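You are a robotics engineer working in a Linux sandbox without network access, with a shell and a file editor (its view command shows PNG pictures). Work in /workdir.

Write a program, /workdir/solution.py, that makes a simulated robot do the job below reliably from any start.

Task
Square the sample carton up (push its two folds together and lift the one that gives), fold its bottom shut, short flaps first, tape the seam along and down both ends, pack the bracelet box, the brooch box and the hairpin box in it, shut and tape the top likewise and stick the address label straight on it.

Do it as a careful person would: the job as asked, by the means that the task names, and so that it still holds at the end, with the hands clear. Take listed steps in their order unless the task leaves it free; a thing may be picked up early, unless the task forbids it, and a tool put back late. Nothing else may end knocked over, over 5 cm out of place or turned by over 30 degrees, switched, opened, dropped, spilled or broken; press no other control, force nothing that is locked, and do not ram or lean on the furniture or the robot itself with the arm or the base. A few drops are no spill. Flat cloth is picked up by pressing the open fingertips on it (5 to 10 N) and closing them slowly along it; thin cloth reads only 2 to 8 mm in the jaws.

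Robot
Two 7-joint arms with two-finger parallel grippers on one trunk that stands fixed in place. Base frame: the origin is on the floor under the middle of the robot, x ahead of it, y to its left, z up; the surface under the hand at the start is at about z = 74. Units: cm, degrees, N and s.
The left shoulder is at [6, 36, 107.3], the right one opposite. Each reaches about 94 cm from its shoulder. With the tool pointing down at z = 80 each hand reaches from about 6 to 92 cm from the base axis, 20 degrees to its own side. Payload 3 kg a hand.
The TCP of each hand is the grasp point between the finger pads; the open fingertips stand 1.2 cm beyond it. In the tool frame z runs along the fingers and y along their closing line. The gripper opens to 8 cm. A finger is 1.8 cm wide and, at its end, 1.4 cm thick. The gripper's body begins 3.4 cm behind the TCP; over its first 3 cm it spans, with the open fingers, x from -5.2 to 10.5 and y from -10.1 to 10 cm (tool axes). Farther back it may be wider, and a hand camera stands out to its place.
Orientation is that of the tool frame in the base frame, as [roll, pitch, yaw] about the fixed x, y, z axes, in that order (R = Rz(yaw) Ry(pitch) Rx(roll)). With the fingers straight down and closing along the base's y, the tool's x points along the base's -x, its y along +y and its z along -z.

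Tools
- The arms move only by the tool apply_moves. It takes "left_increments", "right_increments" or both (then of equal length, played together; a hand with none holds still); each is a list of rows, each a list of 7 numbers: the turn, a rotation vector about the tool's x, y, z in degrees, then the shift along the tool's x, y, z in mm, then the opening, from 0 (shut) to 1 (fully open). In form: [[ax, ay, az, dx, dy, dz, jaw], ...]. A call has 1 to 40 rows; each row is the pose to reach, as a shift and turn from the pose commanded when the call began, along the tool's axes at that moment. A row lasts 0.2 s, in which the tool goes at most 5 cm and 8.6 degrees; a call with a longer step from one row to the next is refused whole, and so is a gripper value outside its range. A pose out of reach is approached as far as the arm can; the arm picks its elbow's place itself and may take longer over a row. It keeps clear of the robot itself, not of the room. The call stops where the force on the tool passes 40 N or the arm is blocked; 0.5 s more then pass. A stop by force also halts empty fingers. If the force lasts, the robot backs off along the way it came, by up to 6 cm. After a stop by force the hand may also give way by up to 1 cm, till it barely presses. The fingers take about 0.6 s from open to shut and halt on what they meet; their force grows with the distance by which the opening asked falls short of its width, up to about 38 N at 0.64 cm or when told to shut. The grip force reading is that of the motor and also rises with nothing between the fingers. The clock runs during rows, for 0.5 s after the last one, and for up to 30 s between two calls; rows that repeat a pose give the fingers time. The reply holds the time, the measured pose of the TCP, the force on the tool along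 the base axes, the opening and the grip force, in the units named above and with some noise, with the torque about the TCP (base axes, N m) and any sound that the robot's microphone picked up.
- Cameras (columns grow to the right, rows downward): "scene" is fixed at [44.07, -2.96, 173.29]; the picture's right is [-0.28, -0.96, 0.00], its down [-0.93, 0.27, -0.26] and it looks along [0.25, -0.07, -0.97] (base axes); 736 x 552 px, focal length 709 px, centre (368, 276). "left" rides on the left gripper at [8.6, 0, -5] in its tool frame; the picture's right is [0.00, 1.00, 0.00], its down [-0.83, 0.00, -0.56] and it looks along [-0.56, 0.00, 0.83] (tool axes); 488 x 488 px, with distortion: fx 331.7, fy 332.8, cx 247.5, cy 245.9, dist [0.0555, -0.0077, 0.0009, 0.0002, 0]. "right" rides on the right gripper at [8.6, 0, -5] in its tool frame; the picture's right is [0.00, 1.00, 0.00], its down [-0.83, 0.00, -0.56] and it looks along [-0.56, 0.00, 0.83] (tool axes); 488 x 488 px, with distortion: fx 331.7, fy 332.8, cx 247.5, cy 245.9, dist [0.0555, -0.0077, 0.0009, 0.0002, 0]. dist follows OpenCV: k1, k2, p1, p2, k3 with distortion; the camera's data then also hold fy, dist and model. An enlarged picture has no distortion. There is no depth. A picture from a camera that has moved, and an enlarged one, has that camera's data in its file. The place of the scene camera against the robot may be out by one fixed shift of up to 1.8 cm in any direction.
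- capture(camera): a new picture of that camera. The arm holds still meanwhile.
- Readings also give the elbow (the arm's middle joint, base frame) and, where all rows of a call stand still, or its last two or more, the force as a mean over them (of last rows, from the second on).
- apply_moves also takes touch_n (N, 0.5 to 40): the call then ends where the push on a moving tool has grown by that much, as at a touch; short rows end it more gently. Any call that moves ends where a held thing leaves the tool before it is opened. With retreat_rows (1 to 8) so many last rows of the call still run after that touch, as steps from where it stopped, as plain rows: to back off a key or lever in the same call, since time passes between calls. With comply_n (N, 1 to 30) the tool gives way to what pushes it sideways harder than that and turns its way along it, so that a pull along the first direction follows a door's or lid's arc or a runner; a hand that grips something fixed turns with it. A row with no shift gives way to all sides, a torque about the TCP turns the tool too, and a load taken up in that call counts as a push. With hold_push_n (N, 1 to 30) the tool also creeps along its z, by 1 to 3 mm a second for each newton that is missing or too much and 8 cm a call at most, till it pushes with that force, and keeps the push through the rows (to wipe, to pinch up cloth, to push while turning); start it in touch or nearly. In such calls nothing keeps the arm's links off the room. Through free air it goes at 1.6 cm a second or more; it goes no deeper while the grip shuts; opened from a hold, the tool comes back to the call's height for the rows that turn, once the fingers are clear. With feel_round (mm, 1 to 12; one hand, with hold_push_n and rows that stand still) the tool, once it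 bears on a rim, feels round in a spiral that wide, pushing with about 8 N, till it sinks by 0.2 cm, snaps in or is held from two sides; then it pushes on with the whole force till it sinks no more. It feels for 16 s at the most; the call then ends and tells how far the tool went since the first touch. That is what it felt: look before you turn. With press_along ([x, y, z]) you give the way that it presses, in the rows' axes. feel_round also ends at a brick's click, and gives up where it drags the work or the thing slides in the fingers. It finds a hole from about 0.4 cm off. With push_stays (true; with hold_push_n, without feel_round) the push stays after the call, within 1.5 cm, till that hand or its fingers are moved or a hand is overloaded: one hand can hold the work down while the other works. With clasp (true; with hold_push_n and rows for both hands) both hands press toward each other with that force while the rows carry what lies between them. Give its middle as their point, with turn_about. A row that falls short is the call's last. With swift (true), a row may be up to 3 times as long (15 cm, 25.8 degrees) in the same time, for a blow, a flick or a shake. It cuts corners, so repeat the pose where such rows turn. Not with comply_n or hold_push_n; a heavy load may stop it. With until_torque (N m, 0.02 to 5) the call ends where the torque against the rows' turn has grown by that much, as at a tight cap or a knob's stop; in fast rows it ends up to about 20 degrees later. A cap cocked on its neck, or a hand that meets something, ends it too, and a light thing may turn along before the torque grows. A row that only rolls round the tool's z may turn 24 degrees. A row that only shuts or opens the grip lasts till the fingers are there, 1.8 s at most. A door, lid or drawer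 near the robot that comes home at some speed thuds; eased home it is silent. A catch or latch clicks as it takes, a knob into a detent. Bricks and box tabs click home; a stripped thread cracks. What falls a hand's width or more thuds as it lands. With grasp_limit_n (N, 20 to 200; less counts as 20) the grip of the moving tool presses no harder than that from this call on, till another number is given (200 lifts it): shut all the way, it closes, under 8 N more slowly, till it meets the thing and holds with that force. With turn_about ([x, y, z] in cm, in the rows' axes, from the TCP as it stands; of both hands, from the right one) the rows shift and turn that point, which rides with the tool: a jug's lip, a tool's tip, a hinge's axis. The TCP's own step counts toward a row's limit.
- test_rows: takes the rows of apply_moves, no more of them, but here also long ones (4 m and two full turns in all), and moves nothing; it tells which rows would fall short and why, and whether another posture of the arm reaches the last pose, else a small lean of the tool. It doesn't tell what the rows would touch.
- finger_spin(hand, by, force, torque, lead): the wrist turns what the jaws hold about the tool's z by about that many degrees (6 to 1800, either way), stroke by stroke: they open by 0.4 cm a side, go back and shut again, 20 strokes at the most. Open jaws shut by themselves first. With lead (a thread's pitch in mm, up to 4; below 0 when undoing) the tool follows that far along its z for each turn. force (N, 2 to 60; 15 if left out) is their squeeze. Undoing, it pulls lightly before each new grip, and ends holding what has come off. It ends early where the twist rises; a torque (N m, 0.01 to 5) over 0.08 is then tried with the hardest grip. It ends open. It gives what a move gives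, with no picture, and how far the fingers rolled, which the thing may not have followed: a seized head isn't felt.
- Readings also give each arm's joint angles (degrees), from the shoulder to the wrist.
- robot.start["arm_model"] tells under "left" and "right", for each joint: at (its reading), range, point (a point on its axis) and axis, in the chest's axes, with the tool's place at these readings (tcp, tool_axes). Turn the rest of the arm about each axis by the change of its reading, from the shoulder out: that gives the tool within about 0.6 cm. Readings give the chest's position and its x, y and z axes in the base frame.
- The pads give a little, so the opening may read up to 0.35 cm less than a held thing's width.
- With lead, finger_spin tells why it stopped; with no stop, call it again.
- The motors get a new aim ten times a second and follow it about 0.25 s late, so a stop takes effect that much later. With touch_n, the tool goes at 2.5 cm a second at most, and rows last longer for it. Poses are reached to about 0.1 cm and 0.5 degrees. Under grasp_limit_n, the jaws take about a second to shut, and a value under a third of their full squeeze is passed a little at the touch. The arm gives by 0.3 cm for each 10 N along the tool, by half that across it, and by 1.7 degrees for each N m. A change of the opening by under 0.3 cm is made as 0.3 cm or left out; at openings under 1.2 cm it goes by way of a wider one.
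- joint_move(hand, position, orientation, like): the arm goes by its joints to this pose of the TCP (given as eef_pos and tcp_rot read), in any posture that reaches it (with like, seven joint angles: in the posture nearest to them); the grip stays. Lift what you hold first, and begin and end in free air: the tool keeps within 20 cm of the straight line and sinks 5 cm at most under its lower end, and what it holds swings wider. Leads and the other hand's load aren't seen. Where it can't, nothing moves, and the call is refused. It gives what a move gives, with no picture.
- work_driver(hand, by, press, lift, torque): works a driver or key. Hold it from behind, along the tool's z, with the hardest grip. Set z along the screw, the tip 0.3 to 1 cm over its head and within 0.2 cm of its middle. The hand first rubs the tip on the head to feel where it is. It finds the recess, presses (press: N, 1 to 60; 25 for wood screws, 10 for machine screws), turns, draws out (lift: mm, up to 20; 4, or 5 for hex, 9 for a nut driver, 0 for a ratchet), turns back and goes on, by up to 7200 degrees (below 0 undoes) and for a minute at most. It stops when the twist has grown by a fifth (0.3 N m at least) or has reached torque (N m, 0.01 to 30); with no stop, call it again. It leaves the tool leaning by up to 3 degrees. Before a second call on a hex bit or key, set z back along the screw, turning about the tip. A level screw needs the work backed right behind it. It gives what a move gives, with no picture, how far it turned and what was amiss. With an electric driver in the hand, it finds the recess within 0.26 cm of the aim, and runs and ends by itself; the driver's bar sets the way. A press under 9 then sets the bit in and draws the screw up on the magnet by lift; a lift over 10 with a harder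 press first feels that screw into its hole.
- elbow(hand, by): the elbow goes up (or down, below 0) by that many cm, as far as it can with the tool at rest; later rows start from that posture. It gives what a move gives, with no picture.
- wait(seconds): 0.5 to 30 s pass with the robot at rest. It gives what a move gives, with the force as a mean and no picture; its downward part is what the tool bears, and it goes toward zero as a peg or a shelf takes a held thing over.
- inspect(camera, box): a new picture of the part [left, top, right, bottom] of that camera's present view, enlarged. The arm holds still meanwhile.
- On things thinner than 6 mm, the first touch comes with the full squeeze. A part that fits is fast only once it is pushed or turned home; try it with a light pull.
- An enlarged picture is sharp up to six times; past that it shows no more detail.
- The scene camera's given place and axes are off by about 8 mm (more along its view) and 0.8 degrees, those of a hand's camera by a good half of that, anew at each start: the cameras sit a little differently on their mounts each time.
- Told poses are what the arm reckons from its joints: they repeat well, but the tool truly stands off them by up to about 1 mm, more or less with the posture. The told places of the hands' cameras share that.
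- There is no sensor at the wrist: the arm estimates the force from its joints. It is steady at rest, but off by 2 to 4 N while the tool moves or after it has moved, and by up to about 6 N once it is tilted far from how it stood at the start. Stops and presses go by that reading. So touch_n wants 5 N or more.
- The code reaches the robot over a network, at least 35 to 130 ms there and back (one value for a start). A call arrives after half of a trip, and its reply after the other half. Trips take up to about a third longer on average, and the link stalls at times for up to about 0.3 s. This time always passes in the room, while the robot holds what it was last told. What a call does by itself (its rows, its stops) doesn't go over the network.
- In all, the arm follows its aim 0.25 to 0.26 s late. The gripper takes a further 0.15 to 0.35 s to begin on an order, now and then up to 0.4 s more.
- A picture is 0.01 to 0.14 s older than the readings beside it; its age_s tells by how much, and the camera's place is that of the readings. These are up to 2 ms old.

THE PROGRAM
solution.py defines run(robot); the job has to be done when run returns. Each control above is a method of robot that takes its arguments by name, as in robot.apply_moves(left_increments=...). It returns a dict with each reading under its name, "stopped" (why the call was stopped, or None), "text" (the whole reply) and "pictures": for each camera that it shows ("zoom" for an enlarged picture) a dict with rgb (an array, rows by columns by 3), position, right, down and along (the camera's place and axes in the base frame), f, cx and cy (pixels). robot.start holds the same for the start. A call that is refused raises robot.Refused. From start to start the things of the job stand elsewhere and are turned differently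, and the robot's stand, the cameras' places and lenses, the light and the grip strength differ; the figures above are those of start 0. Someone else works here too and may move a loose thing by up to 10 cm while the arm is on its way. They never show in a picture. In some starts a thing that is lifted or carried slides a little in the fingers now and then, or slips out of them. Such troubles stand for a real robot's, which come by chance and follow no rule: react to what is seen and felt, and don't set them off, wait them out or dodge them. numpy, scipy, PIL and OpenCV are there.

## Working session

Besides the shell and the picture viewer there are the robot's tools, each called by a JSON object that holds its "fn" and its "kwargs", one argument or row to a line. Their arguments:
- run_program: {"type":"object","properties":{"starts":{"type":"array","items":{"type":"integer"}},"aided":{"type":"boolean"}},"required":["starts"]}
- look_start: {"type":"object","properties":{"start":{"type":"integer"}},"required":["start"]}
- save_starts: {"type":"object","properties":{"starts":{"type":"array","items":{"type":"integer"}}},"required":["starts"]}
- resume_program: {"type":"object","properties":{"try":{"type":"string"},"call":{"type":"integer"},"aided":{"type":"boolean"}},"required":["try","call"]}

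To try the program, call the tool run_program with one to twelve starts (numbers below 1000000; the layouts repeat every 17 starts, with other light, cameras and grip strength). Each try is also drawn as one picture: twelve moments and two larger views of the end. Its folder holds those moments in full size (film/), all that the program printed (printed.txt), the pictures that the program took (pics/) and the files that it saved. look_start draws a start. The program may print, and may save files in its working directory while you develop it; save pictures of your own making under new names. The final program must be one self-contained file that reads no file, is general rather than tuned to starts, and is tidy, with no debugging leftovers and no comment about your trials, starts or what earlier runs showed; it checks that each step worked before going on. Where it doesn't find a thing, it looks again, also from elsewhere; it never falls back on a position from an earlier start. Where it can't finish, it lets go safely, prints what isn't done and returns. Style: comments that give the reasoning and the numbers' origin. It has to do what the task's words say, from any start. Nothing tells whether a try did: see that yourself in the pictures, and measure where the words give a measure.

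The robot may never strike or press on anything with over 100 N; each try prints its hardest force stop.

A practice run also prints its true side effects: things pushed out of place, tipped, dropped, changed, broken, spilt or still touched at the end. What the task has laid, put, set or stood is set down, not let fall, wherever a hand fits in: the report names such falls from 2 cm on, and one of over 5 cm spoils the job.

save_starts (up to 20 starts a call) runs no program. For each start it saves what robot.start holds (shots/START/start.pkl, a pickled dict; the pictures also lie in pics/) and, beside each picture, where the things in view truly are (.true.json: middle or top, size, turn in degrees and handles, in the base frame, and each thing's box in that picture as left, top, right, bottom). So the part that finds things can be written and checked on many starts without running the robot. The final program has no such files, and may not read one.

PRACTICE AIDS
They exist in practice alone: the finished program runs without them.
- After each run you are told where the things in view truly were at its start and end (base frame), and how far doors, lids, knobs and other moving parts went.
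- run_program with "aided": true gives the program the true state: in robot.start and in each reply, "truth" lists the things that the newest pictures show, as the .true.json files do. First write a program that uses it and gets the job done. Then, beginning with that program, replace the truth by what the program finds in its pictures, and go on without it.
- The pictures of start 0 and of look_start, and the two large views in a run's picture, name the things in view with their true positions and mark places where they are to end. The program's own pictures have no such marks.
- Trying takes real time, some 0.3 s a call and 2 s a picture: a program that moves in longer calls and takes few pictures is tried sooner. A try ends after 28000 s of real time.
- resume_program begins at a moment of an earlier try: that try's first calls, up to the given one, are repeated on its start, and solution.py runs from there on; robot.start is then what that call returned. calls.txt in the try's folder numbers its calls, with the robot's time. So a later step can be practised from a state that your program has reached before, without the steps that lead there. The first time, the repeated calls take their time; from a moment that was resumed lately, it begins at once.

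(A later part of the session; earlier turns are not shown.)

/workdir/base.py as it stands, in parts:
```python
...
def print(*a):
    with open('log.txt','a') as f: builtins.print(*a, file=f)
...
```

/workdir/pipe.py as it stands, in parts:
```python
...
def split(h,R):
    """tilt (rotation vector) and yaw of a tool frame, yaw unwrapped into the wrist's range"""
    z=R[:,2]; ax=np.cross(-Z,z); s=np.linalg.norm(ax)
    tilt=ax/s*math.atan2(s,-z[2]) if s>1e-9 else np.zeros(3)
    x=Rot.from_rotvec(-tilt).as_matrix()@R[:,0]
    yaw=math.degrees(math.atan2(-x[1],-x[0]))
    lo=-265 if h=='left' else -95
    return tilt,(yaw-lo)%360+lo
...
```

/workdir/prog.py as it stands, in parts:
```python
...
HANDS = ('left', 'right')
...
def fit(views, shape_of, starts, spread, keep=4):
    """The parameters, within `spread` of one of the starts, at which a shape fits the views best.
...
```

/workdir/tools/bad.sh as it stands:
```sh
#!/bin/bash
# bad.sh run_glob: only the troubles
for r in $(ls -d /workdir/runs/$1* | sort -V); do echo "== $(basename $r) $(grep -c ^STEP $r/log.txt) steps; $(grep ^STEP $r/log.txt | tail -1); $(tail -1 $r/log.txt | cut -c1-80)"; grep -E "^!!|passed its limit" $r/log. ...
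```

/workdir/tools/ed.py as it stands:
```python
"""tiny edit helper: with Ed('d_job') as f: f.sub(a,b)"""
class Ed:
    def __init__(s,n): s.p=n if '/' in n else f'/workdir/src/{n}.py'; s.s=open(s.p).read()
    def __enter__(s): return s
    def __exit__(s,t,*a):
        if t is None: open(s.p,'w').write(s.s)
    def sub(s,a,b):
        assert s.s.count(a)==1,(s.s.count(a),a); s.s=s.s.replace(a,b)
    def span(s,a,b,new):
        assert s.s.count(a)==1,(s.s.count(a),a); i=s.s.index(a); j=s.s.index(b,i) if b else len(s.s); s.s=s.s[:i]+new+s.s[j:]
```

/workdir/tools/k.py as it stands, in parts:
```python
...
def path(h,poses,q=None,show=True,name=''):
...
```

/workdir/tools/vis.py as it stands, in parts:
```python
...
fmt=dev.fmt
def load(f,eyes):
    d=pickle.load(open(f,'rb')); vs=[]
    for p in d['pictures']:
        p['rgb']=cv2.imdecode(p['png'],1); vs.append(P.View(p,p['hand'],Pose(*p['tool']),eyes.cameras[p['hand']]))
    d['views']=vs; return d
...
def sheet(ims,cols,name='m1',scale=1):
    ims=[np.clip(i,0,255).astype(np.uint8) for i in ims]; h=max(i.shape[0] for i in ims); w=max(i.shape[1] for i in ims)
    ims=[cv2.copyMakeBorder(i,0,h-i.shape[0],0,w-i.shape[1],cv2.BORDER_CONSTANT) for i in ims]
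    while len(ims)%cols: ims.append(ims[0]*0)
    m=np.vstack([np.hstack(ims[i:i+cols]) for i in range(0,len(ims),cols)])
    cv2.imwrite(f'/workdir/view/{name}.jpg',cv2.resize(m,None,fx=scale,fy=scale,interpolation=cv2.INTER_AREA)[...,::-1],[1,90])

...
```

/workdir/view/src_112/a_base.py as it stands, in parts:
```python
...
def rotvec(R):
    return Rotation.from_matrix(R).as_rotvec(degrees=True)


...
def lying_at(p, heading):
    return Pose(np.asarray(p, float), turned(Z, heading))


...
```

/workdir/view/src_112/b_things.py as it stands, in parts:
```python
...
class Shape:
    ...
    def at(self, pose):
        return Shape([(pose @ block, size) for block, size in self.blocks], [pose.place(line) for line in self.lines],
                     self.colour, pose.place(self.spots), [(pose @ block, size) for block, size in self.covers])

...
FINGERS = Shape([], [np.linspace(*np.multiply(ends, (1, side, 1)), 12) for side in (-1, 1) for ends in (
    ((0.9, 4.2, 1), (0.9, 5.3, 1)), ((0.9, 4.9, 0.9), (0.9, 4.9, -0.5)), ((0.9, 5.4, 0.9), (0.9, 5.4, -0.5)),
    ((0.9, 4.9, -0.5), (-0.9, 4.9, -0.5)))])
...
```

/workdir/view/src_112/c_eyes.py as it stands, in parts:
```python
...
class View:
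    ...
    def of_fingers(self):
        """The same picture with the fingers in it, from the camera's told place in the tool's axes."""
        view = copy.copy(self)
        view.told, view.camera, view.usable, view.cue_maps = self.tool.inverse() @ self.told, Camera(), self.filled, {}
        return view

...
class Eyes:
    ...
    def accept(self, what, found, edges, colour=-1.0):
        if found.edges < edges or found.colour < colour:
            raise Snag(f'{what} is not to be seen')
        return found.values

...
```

```bash
cd /workdir; tools/bad.sh 113 190 22
```

```text
== 113_start133 18 steps; STEP 17 stick_label call 403; DONE 441 []
!! SETBACK #264 stopped in row 4 (left hand): the held thing left the tool; the commanded pose is now the measured one pack:1351 carry_box:1320
== 113_start134 19 steps; STEP 18 stick_label call 391; DONE 429 []
== 113_start135 19 steps; STEP 18 stick_label call 410; DONE 448 []
== 113_start136 18 steps; STEP 17 stick_label call 381; DONE 419 []
!! unseen the brooch box is not to be seen e0.62 c0.20 #21
== 113_start137 19 steps; STEP 18 stick_label call 418; DONE 456 []
== 113_start138 19 steps; STEP 18 stick_label call 423; DONE 461 []
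!! SETBACK #14 the left camera could not be calibrated on the table take_stock:1099 calibrate:836
== 113_start139 25 steps; STEP 24 check_tape call 743; HALT 749
!! SETBACK #37 stopped in row 13 (left hand): the held thing left the tool; the commanded pose is now the measured one clear_workplace:1228 set_box:1324
!! gun slide 0.17 e0.58 27.0 true [5.13 0.00 0.04] 26.7 roller err [-0.3 0.0 -0.1]
!! gun slide 0.05 e0.54 27.0 true [4.99 0.00 0.03] 25.7 roller err [-0.3 0.0 -0.4]
!! SETBACK #251 stopped in row 6 (right hand): the held thing left the tool; the commanded pose is now the measured one tape_seam:1897 lay_gun:1737
!! SETBACK #418 the right hand fell short of its pose tape_seam:1865 carry_gun:1731
!! gun slide -0.02 e0.50 27.4 true [4.95 0.00 -0.02] 26.9 roller err [-0.3 0.0 -0.3]
!! SETBACK #524 there is no tape on the left end check_tape:1838
!! SETBACK #620 there is no tape on the left end check_tape:1838
#650 a L[60.7 -11.5 87.2] F[-1 1 3] w8.0 R[53.5 -22.4 85.5] F[0 1 1] w8.0 in row 6 (right hand): the force on the tool passed its limit at 40 N (the readings are from after the
!! SETBACK #650 stopped in row 6 (right hand): the force on the tool passed its limit at 40 N (the readings are from after the stop); the commanded pose is  tape_seam:1842 shut_long_flaps:16
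!! carton upr [55.5 -15.4] h-58.1 sk93 l96 r93 n90 f40 err[0.9 -0.0] 0.9 e0.21 c0.00 
!! gun slide -0.02 e0.53 27.5 true [4.94 0.00 0.00] 26.5 roller err [-0.3 0.0 -0.5]
!! SETBACK #749 there is no tape on the left end check_tape:1838
== 113_start140 18 steps; STEP 17 stick_label call 373; DONE 411 []
== 113_start141 18 steps; STEP 17 stick_label call 386; DONE 424 []
== 113_start142 19 steps; STEP 18 stick_label call 397; DONE 435 []
== 113_start143 18 steps; STEP 17 stick_label call 381; DONE 419 []
== 113_start144 10 steps; STEP 9 tape_seam call 244; HALT 389
!! label [78.2 0.6] -24 err[0.8 0.3] 0.7 e0.38 c0.83 
!! bracelet [47.4 -11.4] 13 err[-0.1 0.8] 1.0 e0.51 c0.71 
!! brooch [64.7 1.1] 34 err[0.8 0.5] 0.7 e0.44 c0.81 
!! brooch [64.7 1.2] 34 err[0.8 0.5] 0.6 e0.44 c0.81 
!! brooch [65.2 1.2] 32 err[0.4 0.7] -0.7 e0.38 c0.79 
!! brooch [39.7 17.7] 4 err[0.8 0.5] 1.1 e0.45 c0.81 
!! hairpin [51.0 0.9] 36 err[-1.0 -0.5] 0.0 e0.38 c0.82 
!! hairpin [51.3 0.6] 37 err[-1.0 -0.1] 0.9 e0.35 c0.83 
!! hairpin [51.2 0.5] 37 err[-0.9 -0.1] 0.6 e0.44 c0.76 
!! SETBACK #44 stopped in row 5 (left hand): the held thing left the tool; the commanded pose is now the measured one clear_workplace:1228 set_box:1324
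!! unseen the label is not to be seen e0.33 c0.68 #74
!! SETBACK #74 the label is not to be seen take_stock:1102 label:964
!! brooch [40.4 17.6] 5 err[0.0 0.6] 1.6 e0.39 c0.77 
!! hairpin [51.3 1.4] 37 err[-1.1 -0.4] 0.2 e0.38 c0.82 
!! hairpin [51.3 1.4] 37 err[-1.1 -0.4] -0.1 e0.36 c0.83 
!! hairpin [51.5 0.9] 37 err[-0.9 0.0] 0.4 e0.44 c0.76 
!! hairpin [54.1 18.3] 1 err[-1.1 -0.3] 1.0 e0.36 c0.82 
!! bracelet [48.1 -10.1] 13 err[-1.0 -0.4] 1.3 e0.46 c0.83 
!! bracelet [48.0 -10.1] 13 err[-1.0 -0.4] 0.8 e0.43 c0.83 
!! bracelet [48.0 -9.8] 12 err[-1.0 -0.7] 0.1 e0.50 c0.82 
!! bracelet [70.1 18.5] 1 err[-1.0 -0.5] 0.4 e0.48 c0.83 
!! SETBACK #277 stopped in row 7 (right hand): the held thing left the tool; the commanded pose is now the measured one tape_seam:1865 carry_gun:1731
```

```bash
cd /workdir; sed -n 1,300p src/c_eyes.py
```

```text
# ---------------------------------------------------------------- pictures

@dataclass
class Camera:
    """What is learnt about a hand's camera: its mount's error, in its own axes, and the table's tint as it sees it."""
    mount: Pose = field(default_factory=lambda: lying_at((0, 0, 0), 0))
    wood: np.ndarray = field(default_factory=lambda: vec(0.17, -0.3))


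class View:
    """An undistorted picture from a hand's camera, with the camera's calibrated pose."""

    def __init__(self, picture, hand, tool_pose, camera):
        self.hand, self.tool, self.camera = hand, tool_pose, camera
        self.focal, self.centre = vec(picture['f'], picture.get('fy', picture['f'])), vec(picture['cx'], picture['cy'])
        K = np.array([[self.focal[0], 0, self.centre[0]], [0, self.focal[1], self.centre[1]], [0, 0, 1]])
        self.size = picture['rgb'].shape[1::-1]
        maps = cv2.initUndistortRectifyMap(K, vec(*picture.get('dist', [0] * 5)), None, K, self.size, cv2.CV_32FC1)
        self.rgb = cv2.remap(picture['rgb'], *maps, cv2.INTER_CUBIC, borderMode=cv2.BORDER_REPLICATE).astype(np.float32)
        axes = Rotation.from_matrix(np.column_stack([picture[axis] for axis in ('right', 'down', 'along')]))
        self.told = Pose(vec(*picture['position']), axes.as_matrix())
        # Pixels that show the room, and not the picture's rim or the hand's own fingers.
        usable = cv2.remap(np.ones(self.size[::-1], np.uint8), *maps, cv2.INTER_NEAREST)
        self.filled = cv2.erode(usable, np.ones((5, 5)), borderValue=0).astype(np.float32)
        for side in (-1, 1):
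            finger = [(x, side * (tool_pose.gap / 2 + y), z) for x in (-1.1, 1.1)
                      for y, z in ((-0.1, 1.3), (1.6, 1.3), (0, -4.5), (3.4, -4.5))]
            cv2.fillConvexPoly(usable, cv2.convexHull(self.project(tool_pose.place(finger)).astype(np.int32)), 0)
        self.usable = cv2.erode(usable, np.ones((9, 9)), borderValue=0).astype(np.float32)
        red, green, blue = np.log(self.rgb + 8).transpose(2, 0, 1)
        self.shades = np.dstack([(red + green + blue) / 3, red - green, blue - green])
        self.cue_maps = {}

    @property
    def pose(self):
        return self.told @ self.camera.mount

    def of_fingers(self):
        """The same picture with the fingers in it, from the camera's told place in the tool's axes."""
        view = copy.copy(self)
        view.told, view.camera, view.usable, view.cue_maps = self.tool.inverse() @ self.told, Camera(), self.filled, {}
        return view

    def colours(self):
        """For each pixel, the nearest colour of the palette."""
        tint = cv2.GaussianBlur(self.shades, (0, 0), 1)[..., 1:] - self.camera.wood
        return np.argmin([((tint - colour) ** 2) @ (1, 0.4) for colour in PALETTE.values()], axis=0)

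    def shows(self, colour):
        shown = self.colours == list(PALETTE).index(colour)
        if colour == 'white':       # the grey floor has the same tint, but is darker than the table
            shown &= self.shades[..., 0] > np.median(self.shades[..., 0])
        return shown.astype(np.float32)

    def cues(self, blur, colour):
        """For each pixel its edge, as a vector at twice the angle of the edge's normal, and the share of a colour.

        Twice the angle makes an edge count the same whichever side is the darker. The vector is nearly
        1 long on the crest of any clear edge, so that no single strong edge outweighs the rest.
        """
        if (blur, colour) not in self.cue_maps:
            smooth = cv2.GaussianBlur(self.shades, (0, 0), blur) * np.float32([1, 2, 1.3])
            dx, dy = (cv2.Sobel(smooth, -1, *way) * (blur / 8) for way in ((1, 0), (0, 1)))
            edge = np.dstack([(dx * dx - dy * dy).sum(axis=2), 2 * (dx * dy).sum(axis=2)])
            strength = np.sqrt(np.linalg.norm(edge, axis=2)) + 1e-6
            crest = cv2.dilate(strength, np.ones((2 * round(1.5 * blur) + 1,) * 2))
            cues = np.dstack([edge / (strength * (crest + 0.04))[..., None], cv2.GaussianBlur(self.shows(colour), (0, 0), blur)])
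            self.cue_maps[blur, colour] = cues * self.usable[..., None]
        return self.cue_maps[blur, colour]

    def project(self, points):
        pose = self.pose
        local = (points - pose.p) @ pose.R
        return local[..., :2] / np.maximum(local[..., 2:], 0.5) * self.focal + self.centre

    def on_plane(self, pixels, z):
        """Where these pixels' rays meet the level plane at height z."""
        pose, flat = self.pose, (np.asarray(pixels) - self.centre) / self.focal
        rays = np.concatenate([flat, np.ones_like(flat[..., :1])], axis=-1) @ pose.R.T
        return pose.p + rays * (z - pose.p[2]) / np.minimum(rays[..., 2:], -1e-3)

    @staticmethod
    def read(image, pixels):
        """An image's values at pixels given in an array of rows by columns."""
        return cv2.remap(image, np.clip(pixels, -9, 9999).astype(np.float32), None, cv2.INTER_LINEAR)

    def sees(self, pixels):
        return self.read(self.usable, pixels) > 0.5


class Plan:
    """A level grid over the table, onto which views are laid."""

    def __init__(self, z, step, low=(15, -110), high=(115, 60)):
        x, y = np.meshgrid(np.arange(low[0], high[0], step), np.arange(low[1], high[1], step), indexing='ij')
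        self.points, self.step = np.dstack([x, y, np.full_like(x, z)]), step

    def lay(self, view, image, farthest=75):
        """The image on this grid, and where the view covers it."""
        pixels = view.project(self.points)
        near = np.linalg.norm(self.points - view.pose.p, axis=2) < farthest
        return view.read(image, pixels), view.sees(pixels) & near


class Overlay:
    """A shape laid over views. It scores how well the shape would fit them with slightly other parameters."""

    def __init__(self, views, shape_of, values, blur):
        def points_of(shape):
            return np.vstack([np.mean(shape.strokes(), axis=0), shape.spots])
        self.values, shape = values, shape_of(values)
        points, (starts, ends) = points_of(shape), shape.strokes()
        # The points at the present values, then how they move with each parameter.
        motion = np.array([points] + [(points_of(shape_of(values + step)) - points) / 0.1 for step in 0.1 * np.eye(len(values))])
        self.layers, self.length = [], 1e-6
        for view in views:
            pose = view.pose
            seen = view.sees(view.project(points)[None])[0] & ~shape.hides(points, pose.p)
            if seen.sum() < 5:
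                continue
            du, dv = (view.project(ends) - view.project(starts)).T
            length = np.hypot(du, dv) + 1e-9
            weights = np.zeros((len(points), 3))
            weights[:len(starts), :2] = np.column_stack([dv * dv - du * du, -2 * du * dv]) / length[:, None]
            self.length += length[seen[:len(starts)]].sum()
            weights[len(starts):, 2] = 0.5 * length[seen[:len(starts)]].sum() / max(len(shape.spots), 1)
            local = motion[:, seen] @ pose.R
            local[0] -= pose.p @ pose.R
            pixels = max(1.0, round(blur * view.focal[0] / np.median(local[0, :, 2])))
            self.layers.append((view, view.cues(pixels, shape.colour), local.astype(np.float32), weights[seen].astype(np.float32)))

    def scores(self, trials):
        """For each trial: the length in pixels that lies on the pictures' edges, and the like for the colour."""
        offsets = np.column_stack([np.ones(len(trials)), trials - self.values]).astype(np.float32)
        total = np.zeros((len(trials), 3))
        for view, cues, local, weights in self.layers:
            at = np.tensordot(offsets, local, 1)
            pixels = at[..., :2] / np.maximum(at[..., 2:], 0.5) * np.float32(view.focal) + np.float32(view.centre)
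            total += np.einsum('tpc,pc->tc', view.read(cues, pixels), weights)
        return np.column_stack([total[:, 0] + total[:, 1], total[:, 2]])


@dataclass
class Fit:
    values: np.ndarray
    score: float
    edges: float        # the share of the shape's visible edges that the pictures bear out
    colour: float       # the share of its spots that have its colour


def fit(views, shape_of, starts, spread, keep=4):
    """The parameters, within `spread` of one of the starts, at which a shape fits the views best.

    Trials strewn over blurred pictures give a few candidates; each is then narrowed down on ever sharper ones.
    """
    random, spread = np.random.default_rng(0), np.asarray(spread, float)
    candidates = []
    for start in starts:
        overlay = Overlay(views, shape_of, np.asarray(start, float), 0.6)
        # Things are mostly where they were expected, so half of the trials stay near the start.
        reach = np.repeat([1, 0.25], 3000 // max(2, len(starts)))[:, None] * spread
        trials = start + reach * random.uniform(-1, 1, reach.shape)
        candidates += zip(overlay.scores(trials).sum(axis=1), trials)
    candidates, fits = [values for _, values in sorted(candidates, key=lambda c: -c[0])], []
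    while candidates and len(fits) < keep:
        values = candidates[0]
        candidates = [other for other in candidates[:200] if np.abs((other - values) / spread).max() > 0.3]
        for blur in (0.6, 0.25, 0.08):
            overlay = Overlay(views, shape_of, values, blur)
            # A step moves the shape's points by about as much as the pictures are blurred.
            lever = np.max([np.linalg.norm(local[1:], axis=2).max(axis=1) for *_, local, _ in overlay.layers] or [1], axis=0)
            scatter = np.diag(np.minimum((blur + 0.1) / (lever + 1e-6), spread / 2) ** 2) * 2
            for _ in range(7):
                trials = random.multivariate_normal(values, scatter, 120)
                best = trials[np.argsort(-overlay.scores(trials).sum(axis=1))[:15]]
                scatter = 0.4 * scatter + 0.6 * (best - values).T @ (best - values) / len(best)
                values = best.mean(axis=0)
        overlay = Overlay(views, shape_of, values, 0.08)
        edges, colour = overlay.scores(values[None])[0]
        fits.append(Fit(values, edges + colour - 0.15 * overlay.length, edges / overlay.length, 2 * colour / overlay.length))
    return max(fits, key=lambda f: f.score)


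class Eyes:
    def __init__(self, arms):
        self.arms = arms
        self.cameras = {hand: Camera() for hand in HANDS}
        self.table = None       # the convex hull of what has been seen of it

    def look(self, *hands):
        return [View(self.arms.call('capture', camera=hand)['pictures'][hand], hand, self.arms.pose(hand), self.cameras[hand])
                for hand in hands]

    # ------------------------------------------------------------ calibration

    def learn_wood(self, views):
        """Before the robot there is mostly bare table and the flat carton. Wood is the tint that explains most of both."""
        plan = Plan(TABLE, 2, (42, -75), (78, 18))
        for hand, camera in self.cameras.items():
            laid = [plan.lay(view, cv2.blur(view.shades, (15, 15))) for view in views if view.hand == hand]
            tints = np.vstack([shades[seen][:, 1:] for shades, seen in laid])
            wood, card = ((np.abs(tints - tints[:, None] - PALETTE[colour]) < slack).all(axis=2)
                          for colour, slack in (('wood', (0.015, 0.04)), ('card', (0.04, 0.09))))
            camera.wood = tints[wood[(wood.sum(axis=1) + 0.6 * card.sum(axis=1)).argmax()]].mean(axis=0)

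    def grain_matches(self, views, reach):
        """Pairs of pixels in two views that show the same spot of the table's grain."""
        plan, half = Plan(TABLE, 0.15), 16
        far = half + round(reach / plan.step)
        laid = []
        for view in views:
            shades, seen = plan.lay(view, view.shades, 60)
            grain = cv2.GaussianBlur(shades[..., 0], (0, 0), 0.8) - cv2.GaussianBlur(shades[..., 0], (0, 0), 5)
            # Only bare wood is at the table's height. The flat carton is redder by 0.09 or more.
            bare = (np.abs(cv2.blur(shades, (12, 12))[..., 1:] - view.camera.wood) < (0.05, 0.15)).all(axis=2)
            laid.append((view, grain, cv2.erode((seen & bare).astype(np.uint8), np.ones((2 * half + 5,) * 2))))
        matches = []
        for (one, grain, seen), (two, other, also) in itertools.combinations(laid, 2):
            pairs = []
            for i, j in np.argwhere((seen & also)[far:-far:16, far:-far:16]) * 16 + far:
                likeness = cv2.matchTemplate(other[i - far:i + far + 1, j - far:j + far + 1],
                                             grain[i - half:i + half + 1, j - half:j + half + 1], cv2.TM_CCOEFF_NORMED)
                _, best, _, (col, row) = cv2.minMaxLoc(likeness)
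                if best > 0.7 and 0 < min(row, col) and max(row, col) < len(likeness) - 1:
                    peak = [at + (c - a) / (2 * (2 * b - a - c) + 1e-9) for at, (a, b, c) in (
                        (row, likeness[row - 1:row + 2, col]), (col, likeness[row, col - 1:col + 2]))]
                    pairs.append((plan.points[i, j], plan.points[i, j] + vec(*peak, far - half) * plan.step
                                  - (far - half) * plan.step))
            if pairs:
                here, there = np.swapaxes(pairs, 0, 1)
                matches.append((one, one.project(here), two, two.project(there)))
        return matches

    def calibrate(self, views):
        """Correct each camera's mount: the fingers show how it is shifted, the table's grain how it is turned."""
        tcp = {}        # in the camera's axes: where the TCP should be, and where the picture has it
        for hand in HANDS:
            own = [view.of_fingers() for view in views if view.hand == hand]
            shift = self.accept(f'the {hand} fingers', fit(own, lambda p: FINGERS.at(lying_at(p, 0)), [0 * X], (1.3, 1, 1.5)), 0.25)
            tcp[hand] = own[0].told.inverse().place([0 * X, shift])

        def misfit(turns):
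            for hand, turn in zip(HANDS, turns.reshape(2, 3)):
                R = Rotation.from_rotvec(turn, degrees=True).as_matrix()
                self.cameras[hand].mount = Pose(tcp[hand][0] - R @ tcp[hand][1], R)
            gaps = [(one.on_plane(here, TABLE) - two.on_plane(there, TABLE))[:, :2] for one, here, two, there in matches]
            return np.concatenate(gaps + [0.05 * turns.reshape(3, 2)]).ravel()
        turns, matches = np.zeros(6), []
        misfit(turns)
        self.learn_wood(views)
        # A degree on either mount adds up to 2 cm on the table.
        for reach, scale in ((2.1, 0.3), (0.8, 0.06)):
            matches = self.grain_matches(views, reach)
            turns = least_squares(misfit, turns, loss='cauchy', f_scale=scale).x
        misfit(turns)
        for hand in HANDS:
            agreeing = sum((np.linalg.norm(one.on_plane(here, TABLE) - two.on_plane(there, TABLE), axis=1) < 0.25).sum()
                           for one, here, two, there in matches if hand in (one.hand, two.hand))
            if agreeing < 40:
                raise Snag(f'the {hand} camera could not be calibrated on the table')

    # ------------------------------------------------------------ finding things

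    @staticmethod
    def shares(views, colour, z):
        """A plan at height z and, on it, the share of the views that show this colour."""
        plan = Plan(z, 0.5, (20, -100), (108, 55))
        shown, seen = np.swapaxes([plan.lay(view, view.shows(colour), 90) for view in views], 0, 1)
        return plan, (shown * seen).sum(axis=0) / np.maximum(seen.sum(axis=0), min(2, len(views)))

    def find_table(self, views):
        """The table is the largest area of wood, with the carton on it."""
        (plan, wood), (_, card) = (self.shares(views, colour, TABLE) for colour in ('wood', 'card'))
        parts, _ = ndimage.label(ndimage.binary_opening(ndimage.gaussian_filter(wood + card, 1) > 0.6, iterations=4))
        top = plan.points[parts == np.bincount(parts[parts > 0]).argmax()][:, :2]
        self.table = ConvexHull(np.vstack([top, self.table.points[self.table.vertices]]) if self.table else top)

    def margin(self, points):
        """How far each point is from the nearest edge of the table; below 0 beyond it."""
        edges = self.table.equations
        return -(points[..., :2] @ edges[:, :2].T + edges[:, 2]).max(axis=-1)

    def accept(self, what, found, edges, colour=-1.0):
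        if found.edges < edges or found.colour < colour:
            raise Snag(f'{what} is not to be seen')
        return found.values

    def likeliest(self, what, views, shape_of, searches):
        """Of what the searches find, the one whose edges the views bear out best."""
        def support(candidate):
            overlay = Overlay(views, lambda values: shape_of(candidate), np.zeros(1), 0.08)
            return overlay.scores(np.zeros((1, 1)))[0, 0] / overlay.length
        found = []
        for search in searches:
            with contextlib.suppress(Snag):
                found.append(search())
        if not found:
```

```bash
cd /workdir; cat tools/t_cal.py; head -30 runs/113_start144/log.txt | cut -c1-150; ls runs/113_start144/looks | head -8; cat tools/look.py
```

```text
import sys; sys.path.insert(0,'/workdir/tools')
from vis import *
for f in sorted(glob.glob('runs/*/looks/*_survey.pkl'))[int(sys.argv[1])::2]:
    run=f.split('/')[1]; e=P.Eyes(None); d=load(f,e); vs=d['views']; print(run,end=' ')
    try: e.calibrate(vs)
    except Snag as s: print(s); continue
    old=pickle.load(open(f'runs/{run}/cameras.pk','rb')) if os.path.exists(f'runs/{run}/cameras.pk') else e.cameras
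    e.find_table(vs)
    print(*[f"{fmt(e.cameras[h].wood,2)} dw{fmt(e.cameras[h].wood-old[h].wood,2)} d{angle_between(e.cameras[h].mount.R,old[h].mount.R):.2f}" for h in HANDS], fmt(e.table.min_bound,0),fmt(e.table.max_bound,0))
#1 a L[44.0 54.0 110.1] F[-1 -1 -1] w8.0 R[43.3 -31.3 110.0] F[-0 1 -0] w8.0 
#2 j R[50.0 -55.0 114.0] F[0 0 0] w8.0 q[-25 -22 -0 135 9 53 -30] el140 
#3 j L[50.0 17.0 114.1] F[0 2 -0] w8.0 q[25 -22 1 136 -8 52 30] el140 
#6 j R[60.0 -65.0 110.0] F[-0 2 -1] w8.0 q[-28 10 -1 101 0 69 -118] el137 
#7 j L[60.0 27.0 110.0] F[0 -0 -1] w8.0 q[13 -1 -4 116 -0 66 -80] el139 
#10 j R[66.0 -49.0 108.0] F[-0 2 1] w8.0 q[-17 11 6 103 -1 66 -167] el137 
#11 j L[66.1 10.9 108.0] F[0 2 -0] w8.0 q[18 18 6 93 -2 69 -131] el135 
   gun [48.5 -76.5] [0 0 6] err[0.0 -0.1] -0.0 e0.64 c0.23 
!! label [78.2 0.6] -24 err[0.8 0.3] 0.7 e0.38 c0.83 
   carton lyi [61.7 -36.5] h-55.2 sk2  err[0.6 -0.3] -0.2 e0.32 c0.26 
!! bracelet [47.4 -11.4] 13 err[-0.1 0.8] 1.0 e0.51 c0.71 
   brooch [65.6 1.9] 34 err[-0.4 0.4] 1.0 e0.35 c0.79 
   hairpin [50.8 -0.4] 37 err[-0.1 0.4] 0.9 e0.41 c0.62 
STEP 0 clear_workplace call 13
#14 j R[45.0 -45.0 108.0] F[0 2 1] w8.0 q[-13 -26 0 144 0 62 -13] el139 
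#15 j L[63.9 0.8 102.0] F[1 1 0] w8.0 q[37 25 -7 91 3 64 64] el132 
#16 a L[63.9 0.8 102.0] F[1 1 0] w7.6 
#17 a L[63.9 0.7 87.9] F[-0 -0 0] w7.6 
!! brooch [64.7 1.1] 34 err[0.8 0.5] 0.7 e0.44 c0.81 
#19 a L[63.9 0.7 87.9] F[-0 -0 -0] w7.6 
#20 a L[63.0 0.1 87.9] F[1 -0 -1] w7.6 
!! brooch [64.7 1.2] 34 err[0.8 0.5] 0.6 e0.44 c0.81 
#22 a L[63.1 0.1 80.4] F[0 0 -1] w7.6 
!! brooch [65.2 1.2] 32 err[0.4 0.7] -0.7 e0.38 c0.79 
#24 a L[63.5 0.1 76.9] F[0 -0 -0] w7.6 
#25 a L[63.5 0.1 76.9] F[0 -1 -0] w5.2/17 
#26 a L[38.0 18.0 81.9] F[0 0 -2] w5.2/18 
#  moved brooch box [65.4 1.5 75.8] y126 (#25) -> [40.4 18.2 80.9] y94 t0
#27 a L[38.0 18.0 78.9] F[0 -1 -1] w5.2/18 
#  moved brooch box [40.4 18.2 80.9] y94 (#26) -> [40.4 18.2 77.9] y94 t0
0013_survey.pkl
0018_box.pkl
0021_box.pkl
0023_box.pkl
0031_box.pkl
0036_box.pkl
0039_box.pkl
0041_box.pkl
"""look.py run pattern [n last] [scale]: show dumps"""
import sys; sys.path.insert(0,'/workdir/tools')
from vis import *
run=os.path.basename(sorted(glob.glob(f'/workdir/runs/{sys.argv[1]}*'))[-1]); e,_=eyes_for(run); ims=[]
for f in sorted(glob.glob(f'/workdir/runs/{run}/looks/*{sys.argv[2]}*.pkl'))[-int(sys.argv[3]) if len(sys.argv)>3 else -1:]:
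    d=load(f,e); print(f[-18:]); ims+=[v.rgb*1.3 for v in d['views']]
sheet(ims,min(len(ims),4 if len(ims)<9 else 5),scale=float(sys.argv[4]) if len(sys.argv)>4 else 1)
```

```bash
cd /workdir; cat tools/vis.py; python3 - <<'E'
import sys; sys.path.insert(0,'/workdir/tools')
from vis import *
for run in ('113_start144','113_start138','113_start140'):
    c=pickle.load(open(f'runs/{run}/cameras.pk','rb'))
    print(run,*[(h,fmt(c[h].mount.p,2),fmt(rotvec(c[h].mount.R),2),fmt(c[h].wood,2)) for h in HANDS])
ims=[]
for run in ('113_start144','113_start138'):
    e=P.Eyes(None); d=load(sorted(glob.glob(f'runs/{run}/looks/*_survey.pkl'))[0],e)
    ims+=[v.rgb for v in d['views'] if v.hand=='left']+[v.rgb for v in d['views'] if v.hand=='right'][:1]
sheet(ims,4,scale=0.8)
E
```

```text
import sys,os,pickle,glob,time; sys.path.insert(0,'/workdir')
import dev
from prog import *
import prog as P
from builtins import print
fmt=dev.fmt
def load(f,eyes):
    d=pickle.load(open(f,'rb')); vs=[]
    for p in d['pictures']:
        p['rgb']=cv2.imdecode(p['png'],1); vs.append(P.View(p,p['hand'],Pose(*p['tool']),eyes.cameras[p['hand']]))
    d['views']=vs; return d
ALIAS={'069_start4':'067_start4','070_start4':'067_start4','073_start4':'067_start4'}
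def eyes_for(run,fresh=False):
    run=ALIAS.get(run,run)
    while os.path.exists(f'/workdir/runs/{run}/parent'): run=open(f'/workdir/runs/{run}/parent').read()
    e=P.Eyes(None); f=f'/workdir/runs/{run}/cameras.pk'
    d=load(glob.glob(f'/workdir/runs/{run}/looks/*_survey.pkl')[0],e)
    if os.path.exists(f) and not fresh: [e.cameras[h].__dict__.update(c.__dict__) for h,c in pickle.load(open(f,'rb')).items()]
    else: e.calibrate(d['views']); pickle.dump(e.cameras,open(f,'wb'))
    e.find_table(d['views']); return e,d
def sheet(ims,cols,name='m1',scale=1):
    ims=[np.clip(i,0,255).astype(np.uint8) for i in ims]; h=max(i.shape[0] for i in ims); w=max(i.shape[1] for i in ims)
    ims=[cv2.copyMakeBorder(i,0,h-i.shape[0],0,w-i.shape[1],cv2.BORDER_CONSTANT) for i in ims]
    while len(ims)%cols: ims.append(ims[0]*0)
    m=np.vstack([np.hstack(ims[i:i+cols]) for i in range(0,len(ims),cols)])
    cv2.imwrite(f'/workdir/view/{name}.jpg',cv2.resize(m,None,fx=scale,fy=scale,interpolation=cv2.INTER_AREA)[...,::-1],[1,90])

def draw(v,shape,colour=(0,255,255),im=None,s=2):
    im=cv2.resize(np.clip(v.rgb*1.2,0,255).astype(np.uint8),None,fx=s,fy=s,interpolation=cv2.INTER_CUBIC) if im is None else im
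    a,b=shape.strokes(); ok=~shape.hides((a+b)/2,v.pose.p)
    for p in v.project((a+b)[ok]/2): cv2.circle(im,tuple(np.round(((p+.5)*s-.5)*8).astype(int).clip(-99999,99999).tolist()),10,colour,-1,cv2.LINE_AA,3)
    return im
113_start144 ('left', '[-1.28 -0.63 -1.03]', '[-1.15 1.28 -0.30]', '[0.16 -0.28]') ('right', '[-0.20 -0.37 -0.10]', '[0.22 0.10 0.60]', '[0.17 -0.25]')
113_start138 ('left', '[-0.22 -0.08 0.63]', '[-0.10 -0.03 0.34]', '[0.17 -0.26]') ('right', '[-0.47 0.03 -0.26]', '[0.04 0.03 0.17]', '[0.16 -0.29]')
113_start140 ('left', '[0.23 0.27 0.92]', '[-0.04 -0.17 0.11]', '[0.18 -0.29]') ('right', '[0.22 0.29 -0.22]', '[-0.05 -0.21 -0.21]', '[0.17 -0.29]')
```

View /workdir/view/m1.jpg

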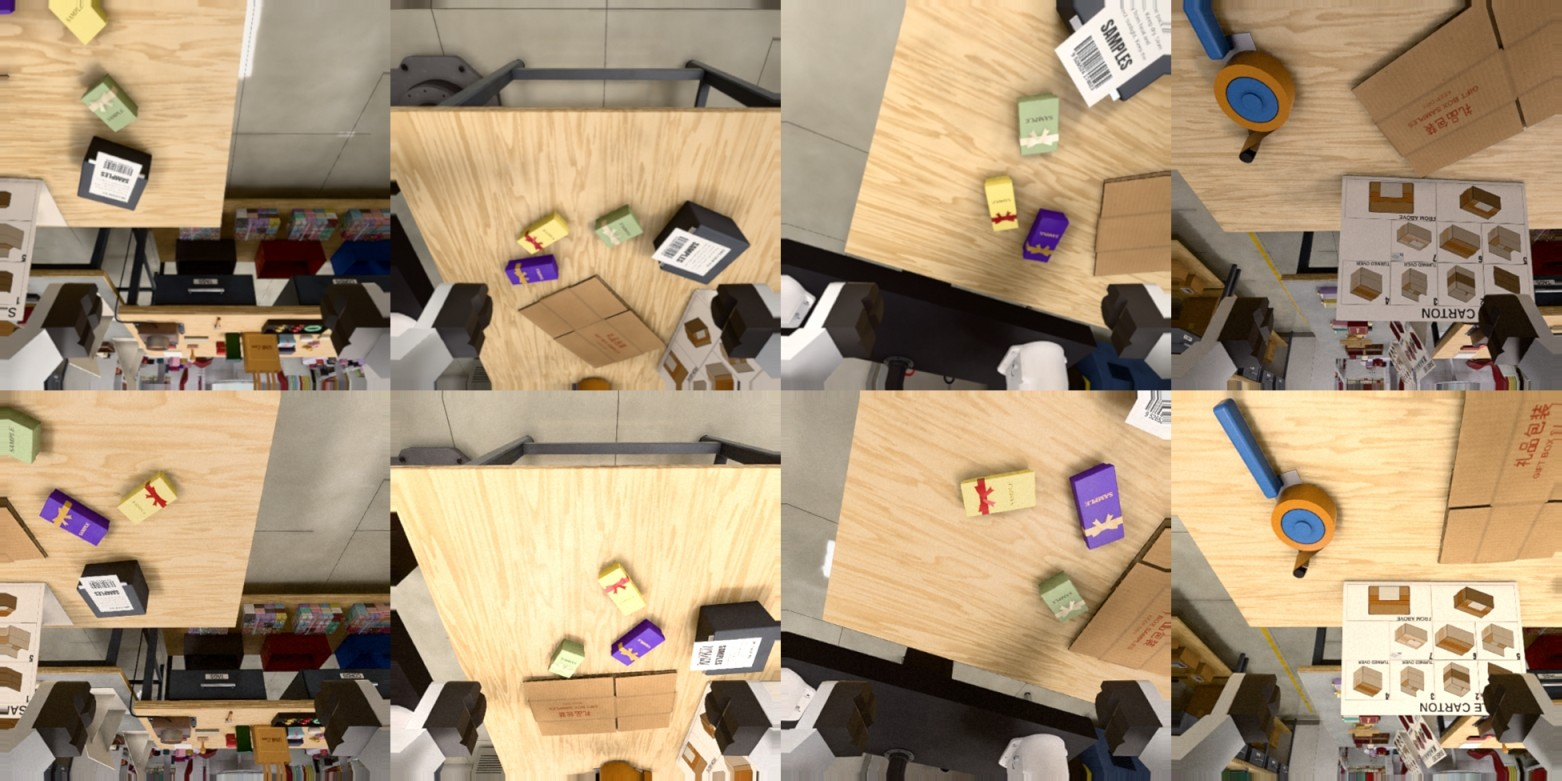

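```bash
cd /workdir; grep -n "FINGERS" -B3 -A10 src/b_things.py | head -50; cat > tools/t_fing.py <<'E'
import sys; sys.path.insert(0,'/workdir/tools')
from vis import *
from multiprocessing import Pool
def one(f):
    run=f.split('/')[1]; e=P.Eyes(None); d=load(f,e); o=run
    for hand in HANDS:
        own=[v.of_fingers() for v in d['views'] if v.hand==hand]
        r=fit(own,lambda p: FINGERS.at(lying_at(p,0)),[0*X],(1.3,1,1.5))
        o+=f"  {fmt(r.values,2)} e{r.edges:.2f}"
    return o
if __name__=='__main__':
    fs=[sorted(glob.glob(r+'/looks/*_survey.pkl'))[0] for r in sorted(glob.glob('runs/1[01][0-9]_*')) if glob.glob(r+'/looks/*_survey.pkl')]
    with Pool(os.cpu_count()) as p: print(*p.map(one,fs),sep='\n')
E
nproc; time python3 tools/t_fing.py
```

```text
114-LEAFLET = Shape([(PANEL, (28.2, 42, 0.1))], (), 'white', PANEL.place(spots(0.1 * Z, 26, 40, 12)))
115-
116-# The open fingers' sharp edges, in the tool's axes: the tip, both sides of the light back, and the dark pad's foot.
117:FINGERS = Shape([], [np.linspace(*np.multiply(ends, (1, side, 1)), 12) for side in (-1, 1) for ends in (
118-    ((0.9, 4.2, 1), (0.9, 5.3, 1)), ((0.9, 4.9, 0.9), (0.9, 4.9, -0.5)), ((0.9, 5.4, 0.9), (0.9, 5.4, -0.5)),
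119-    ((0.9, 4.9, -0.5), (-0.9, 4.9, -0.5)))])
120-
121-
122-def box_shape(name, on_side=False):
123-    """A box shows its lid, which ends half a centimetre over the table. It has its colour all round."""
124-    length, width, height = BOXES[name]
125-    top = spots(width / 2 * Z, length - 1, height - 1) @ turned(X, 90) if on_side else spots(height / 2 * Z, length - 1, width - 1)
126-    return Shape([block((0, 0, 0.2), (length, width, height - 0.6))], (), name, top)
127-
2
100_start102  [0.55 -0.11 -0.06] e0.65  [-0.04 -0.37 -0.40] e0.62
100_start105  [-0.65 -0.15 0.28] e0.70  [0.12 0.16 -0.18] e0.65
100_start106  [-0.47 0.60 -0.45] e0.71  [0.03 0.23 0.45] e0.57
100_start109  [-0.16 0.15 0.43] e0.71  [-0.18 -0.44 -0.14] e0.57
100_start111  [-0.38 -0.32 0.43] e0.71  [-0.14 0.16 0.35] e0.69
100_start112  [-0.36 0.55 0.09] e0.71  [-0.50 0.04 0.37] e0.62
100_start114  [0.07 0.32 0.58] e0.68  [0.57 0.55 -0.81] e0.62
100_start115  [-0.08 -0.27 -0.25] e0.63  [0.18 -0.04 -0.79] e0.54
103_start131  [-0.08 -0.09 0.56] e0.61  [-0.15 0.29 0.88] e0.61
103_start132  [-0.31 -0.09 0.34] e0.66  [0.60 -0.19 -0.39] e0.66
104_start119  [0.25 -0.08 0.30] e0.56  [-0.14 0.40 0.26] e0.66
104_start120  [-0.55 0.19 0.32] e0.72  [0.17 0.01 -0.80] e0.59
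104_start121  [0.54 0.20 -0.41] e0.66  [0.38 0.13 -0.52] e0.58
104_start122  [0.34 -0.09 -0.18] e0.68  [-0.03 0.28 0.43] e0.68
104_start123  [0.23 -0.37 -0.36] e0.73  [-0.58 0.39 0.28] e0.70
104_start124  [-0.21 0.22 -0.32] e0.68  [0.11 -0.07 -0.04] e0.62
104_start125  [-0.23 0.30 0.52] e0.71  [-0.31 0.30 -0.43] e0.64
104_start126  [0.12 -0.48 -0.20] e0.69  [-0.12 -0.09 -0.32] e0.69
104_start127  [-1.01 0.14 0.88] e0.64  [-0.25 -0.39 -0.35] e0.63
104_start128  [0.32 -0.59 -0.57] e0.69  [0.20 -0.14 -0.00] e0.67
104_start129  [-0.36 0.39 -0.37] e0.69  [0.45 -0.40 -0.60] e0.70
104_start130  [-0.18 0.28 0.60] e0.70  [-0.13 -0.45 -0.23] e0.65
113_start133  [0.16 -0.42 0.22] e0.69  [-0.05 0.14 -0.13] e0.66
113_start134  [0.38 -0.26 -0.11] e0.69  [0.52 0.07 -0.05] e0.65
113_start135  [-0.22 -0.19 0.07] e0.69  [-0.04 0.05 0.03] e0.68
113_start136  [0.25 0.34 0.20] e0.69  [-0.54 0.32 0.91] e0.63
113_start137  [0.21 0.02 0.14] e0.64  [-0.19 -0.21 0.45] e0.59
113_start138  [0.30 0.25 -0.56] e0.65  [-0.09 0.46 0.23] e0.69
113_start139  [0.13 -0.17 -0.26] e0.65  [0.44 -0.26 -0.45] e0.65
113_start140  [0.75 -0.20 -0.60] e0.74  [0.12 -0.20 0.36] e0.64
113_start141  [-0.48 0.73 0.75] e0.66  [0.32 0.28 -0.39] e0.65
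113_start142  [0.17 -0.11 -0.30] e0.68  [-0.11 0.15 0.48] e0.59
113_start143  [0.09 -0.14 0.30] e0.68  [-0.55 0.11 0.44] e0.68
113_start144  [-1.01 1.03 0.71] e0.32  [-0.37 0.24 -0.16] e0.65
real	0m36.588s
user	1m4.487s
sys	0m1.991s
```

```bash
cd /workdir; PYTHONPATH=tools python3 - <<'E'
from ed import Ed
with Ed('c_eyes') as f:
    f.sub("def fit(views, shape_of, starts, spread, keep=4):","def fit(views, shape_of, starts, spread, keep=4, blurs=(0.6, 0.25, 0.08)):")
    f.sub("np.asarray(start, float), 0.6)","np.asarray(start, float), blurs[0])")
    f.sub("for blur in (0.6, 0.25, 0.08):","for blur in blurs:")
    f.sub("""            shift = self.accept(f'the {hand} fingers', fit(own, lambda p: FINGERS.at(lying_at(p, 0)), [0 * X], (1.3, 1, 1.5)), 0.25)
""","""            # Their edges are only 0.5 cm apart, and would run together in the usual blur.
            found = fit(own, lambda p: FINGERS.at(lying_at(p, 0)), [0 * X], (1.3, 1, 1.5), 12, (0.15, 0.08))
            shift = self.accept(f'the {hand} gripper', found, 0.45)
""")
E
sed -i 's/\[0\*X\],(1.3,1,1.5))/[0*X],(1.3,1,1.5),12,(0.15,0.08))/' tools/t_fing.py; time python3 tools/t_fing.py
```

```text
100_start102  [0.55 -0.11 -0.06] e0.65  [-0.04 -0.38 -0.40] e0.62
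100_start105  [-0.65 -0.15 0.28] e0.70  [0.13 0.16 -0.18] e0.65
100_start106  [-0.47 0.60 -0.45] e0.71  [0.02 0.23 0.46] e0.57
100_start109  [-0.16 0.15 0.44] e0.71  [-0.19 -0.43 -0.14] e0.57
100_start111  [-0.38 -0.32 0.43] e0.71  [-0.15 0.16 0.35] e0.69
100_start112  [-0.36 0.55 0.09] e0.71  [-0.50 0.04 0.38] e0.62
100_start114  [0.06 0.32 0.59] e0.68  [0.57 0.55 -0.82] e0.63
100_start115  [-0.08 -0.26 -0.25] e0.63  [0.18 -0.04 -0.79] e0.54
103_start131  [-0.08 -0.09 0.55] e0.61  [-0.15 0.29 0.87] e0.61
103_start132  [-0.31 -0.09 0.34] e0.66  [0.60 -0.20 -0.38] e0.66
104_start119  [0.24 -0.08 0.29] e0.56  [-0.14 0.40 0.26] e0.66
104_start120  [-0.56 0.19 0.32] e0.72  [0.18 0.01 -0.80] e0.59
104_start121  [0.53 0.20 -0.41] e0.66  [0.37 0.13 -0.52] e0.59
104_start122  [0.33 -0.09 -0.17] e0.68  [-0.03 0.28 0.43] e0.68
104_start123  [0.23 -0.38 -0.36] e0.73  [-0.58 0.39 0.28] e0.70
104_start124  [-0.21 0.22 -0.32] e0.68  [0.11 -0.07 -0.03] e0.62
104_start125  [-0.23 0.29 0.52] e0.71  [-0.31 0.31 -0.43] e0.64
104_start126  [0.12 -0.48 -0.20] e0.69  [-0.13 -0.09 -0.32] e0.69
104_start127  [-1.01 0.14 0.89] e0.64  [-0.25 -0.39 -0.36] e0.63
104_start128  [0.32 -0.59 -0.56] e0.69  [0.20 -0.14 0.00] e0.67
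104_start129  [-0.37 0.39 -0.36] e0.69  [0.46 -0.40 -0.60] e0.70
104_start130  [-0.19 0.29 0.60] e0.70  [-0.13 -0.45 -0.22] e0.65
113_start133  [0.16 -0.42 0.22] e0.69  [-0.06 0.14 -0.12] e0.66
113_start134  [0.38 -0.26 -0.11] e0.69  [0.52 0.07 -0.05] e0.65
113_start135  [-0.22 -0.19 0.07] e0.69  [-0.05 0.05 0.02] e0.67
113_start136  [0.25 0.34 0.20] e0.69  [-0.54 0.32 0.91] e0.63
113_start137  [0.21 0.02 0.15] e0.64  [-0.19 -0.21 0.46] e0.59
113_start138  [0.29 0.26 -0.56] e0.65  [-0.09 0.46 0.24] e0.69
113_start139  [0.13 -0.17 -0.27] e0.65  [0.43 -0.26 -0.45] e0.65
113_start140  [0.74 -0.20 -0.60] e0.74  [0.12 -0.20 0.36] e0.64
113_start141  [-0.48 0.74 0.74] e0.66  [0.32 0.28 -0.38] e0.65
113_start142  [0.16 -0.12 -0.30] e0.68  [-0.12 0.16 0.48] e0.59
113_start143  [0.09 -0.14 0.30] e0.68  [-0.55 0.11 0.44] e0.68
113_start144  [0.45 0.45 -0.36] e0.69  [-0.38 0.24 -0.16] e0.65
real	0m19.402s
user	0m34.968s
sys	0m1.644s
```

```bash
cd /workdir; PYTHONPATH=tools python3 - <<'E'
from ed import Ed
with Ed('c_eyes') as f:
    f.sub("gripper', found, 0.45)","gripper', found, 0.4)")
E
sed -n '/^#405 /,/SETBACK #524/p' runs/113_start139/log.txt | cut -c1-215 | grep -v "^#[0-9]* j" | head -120
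```

```text
(no output)
```

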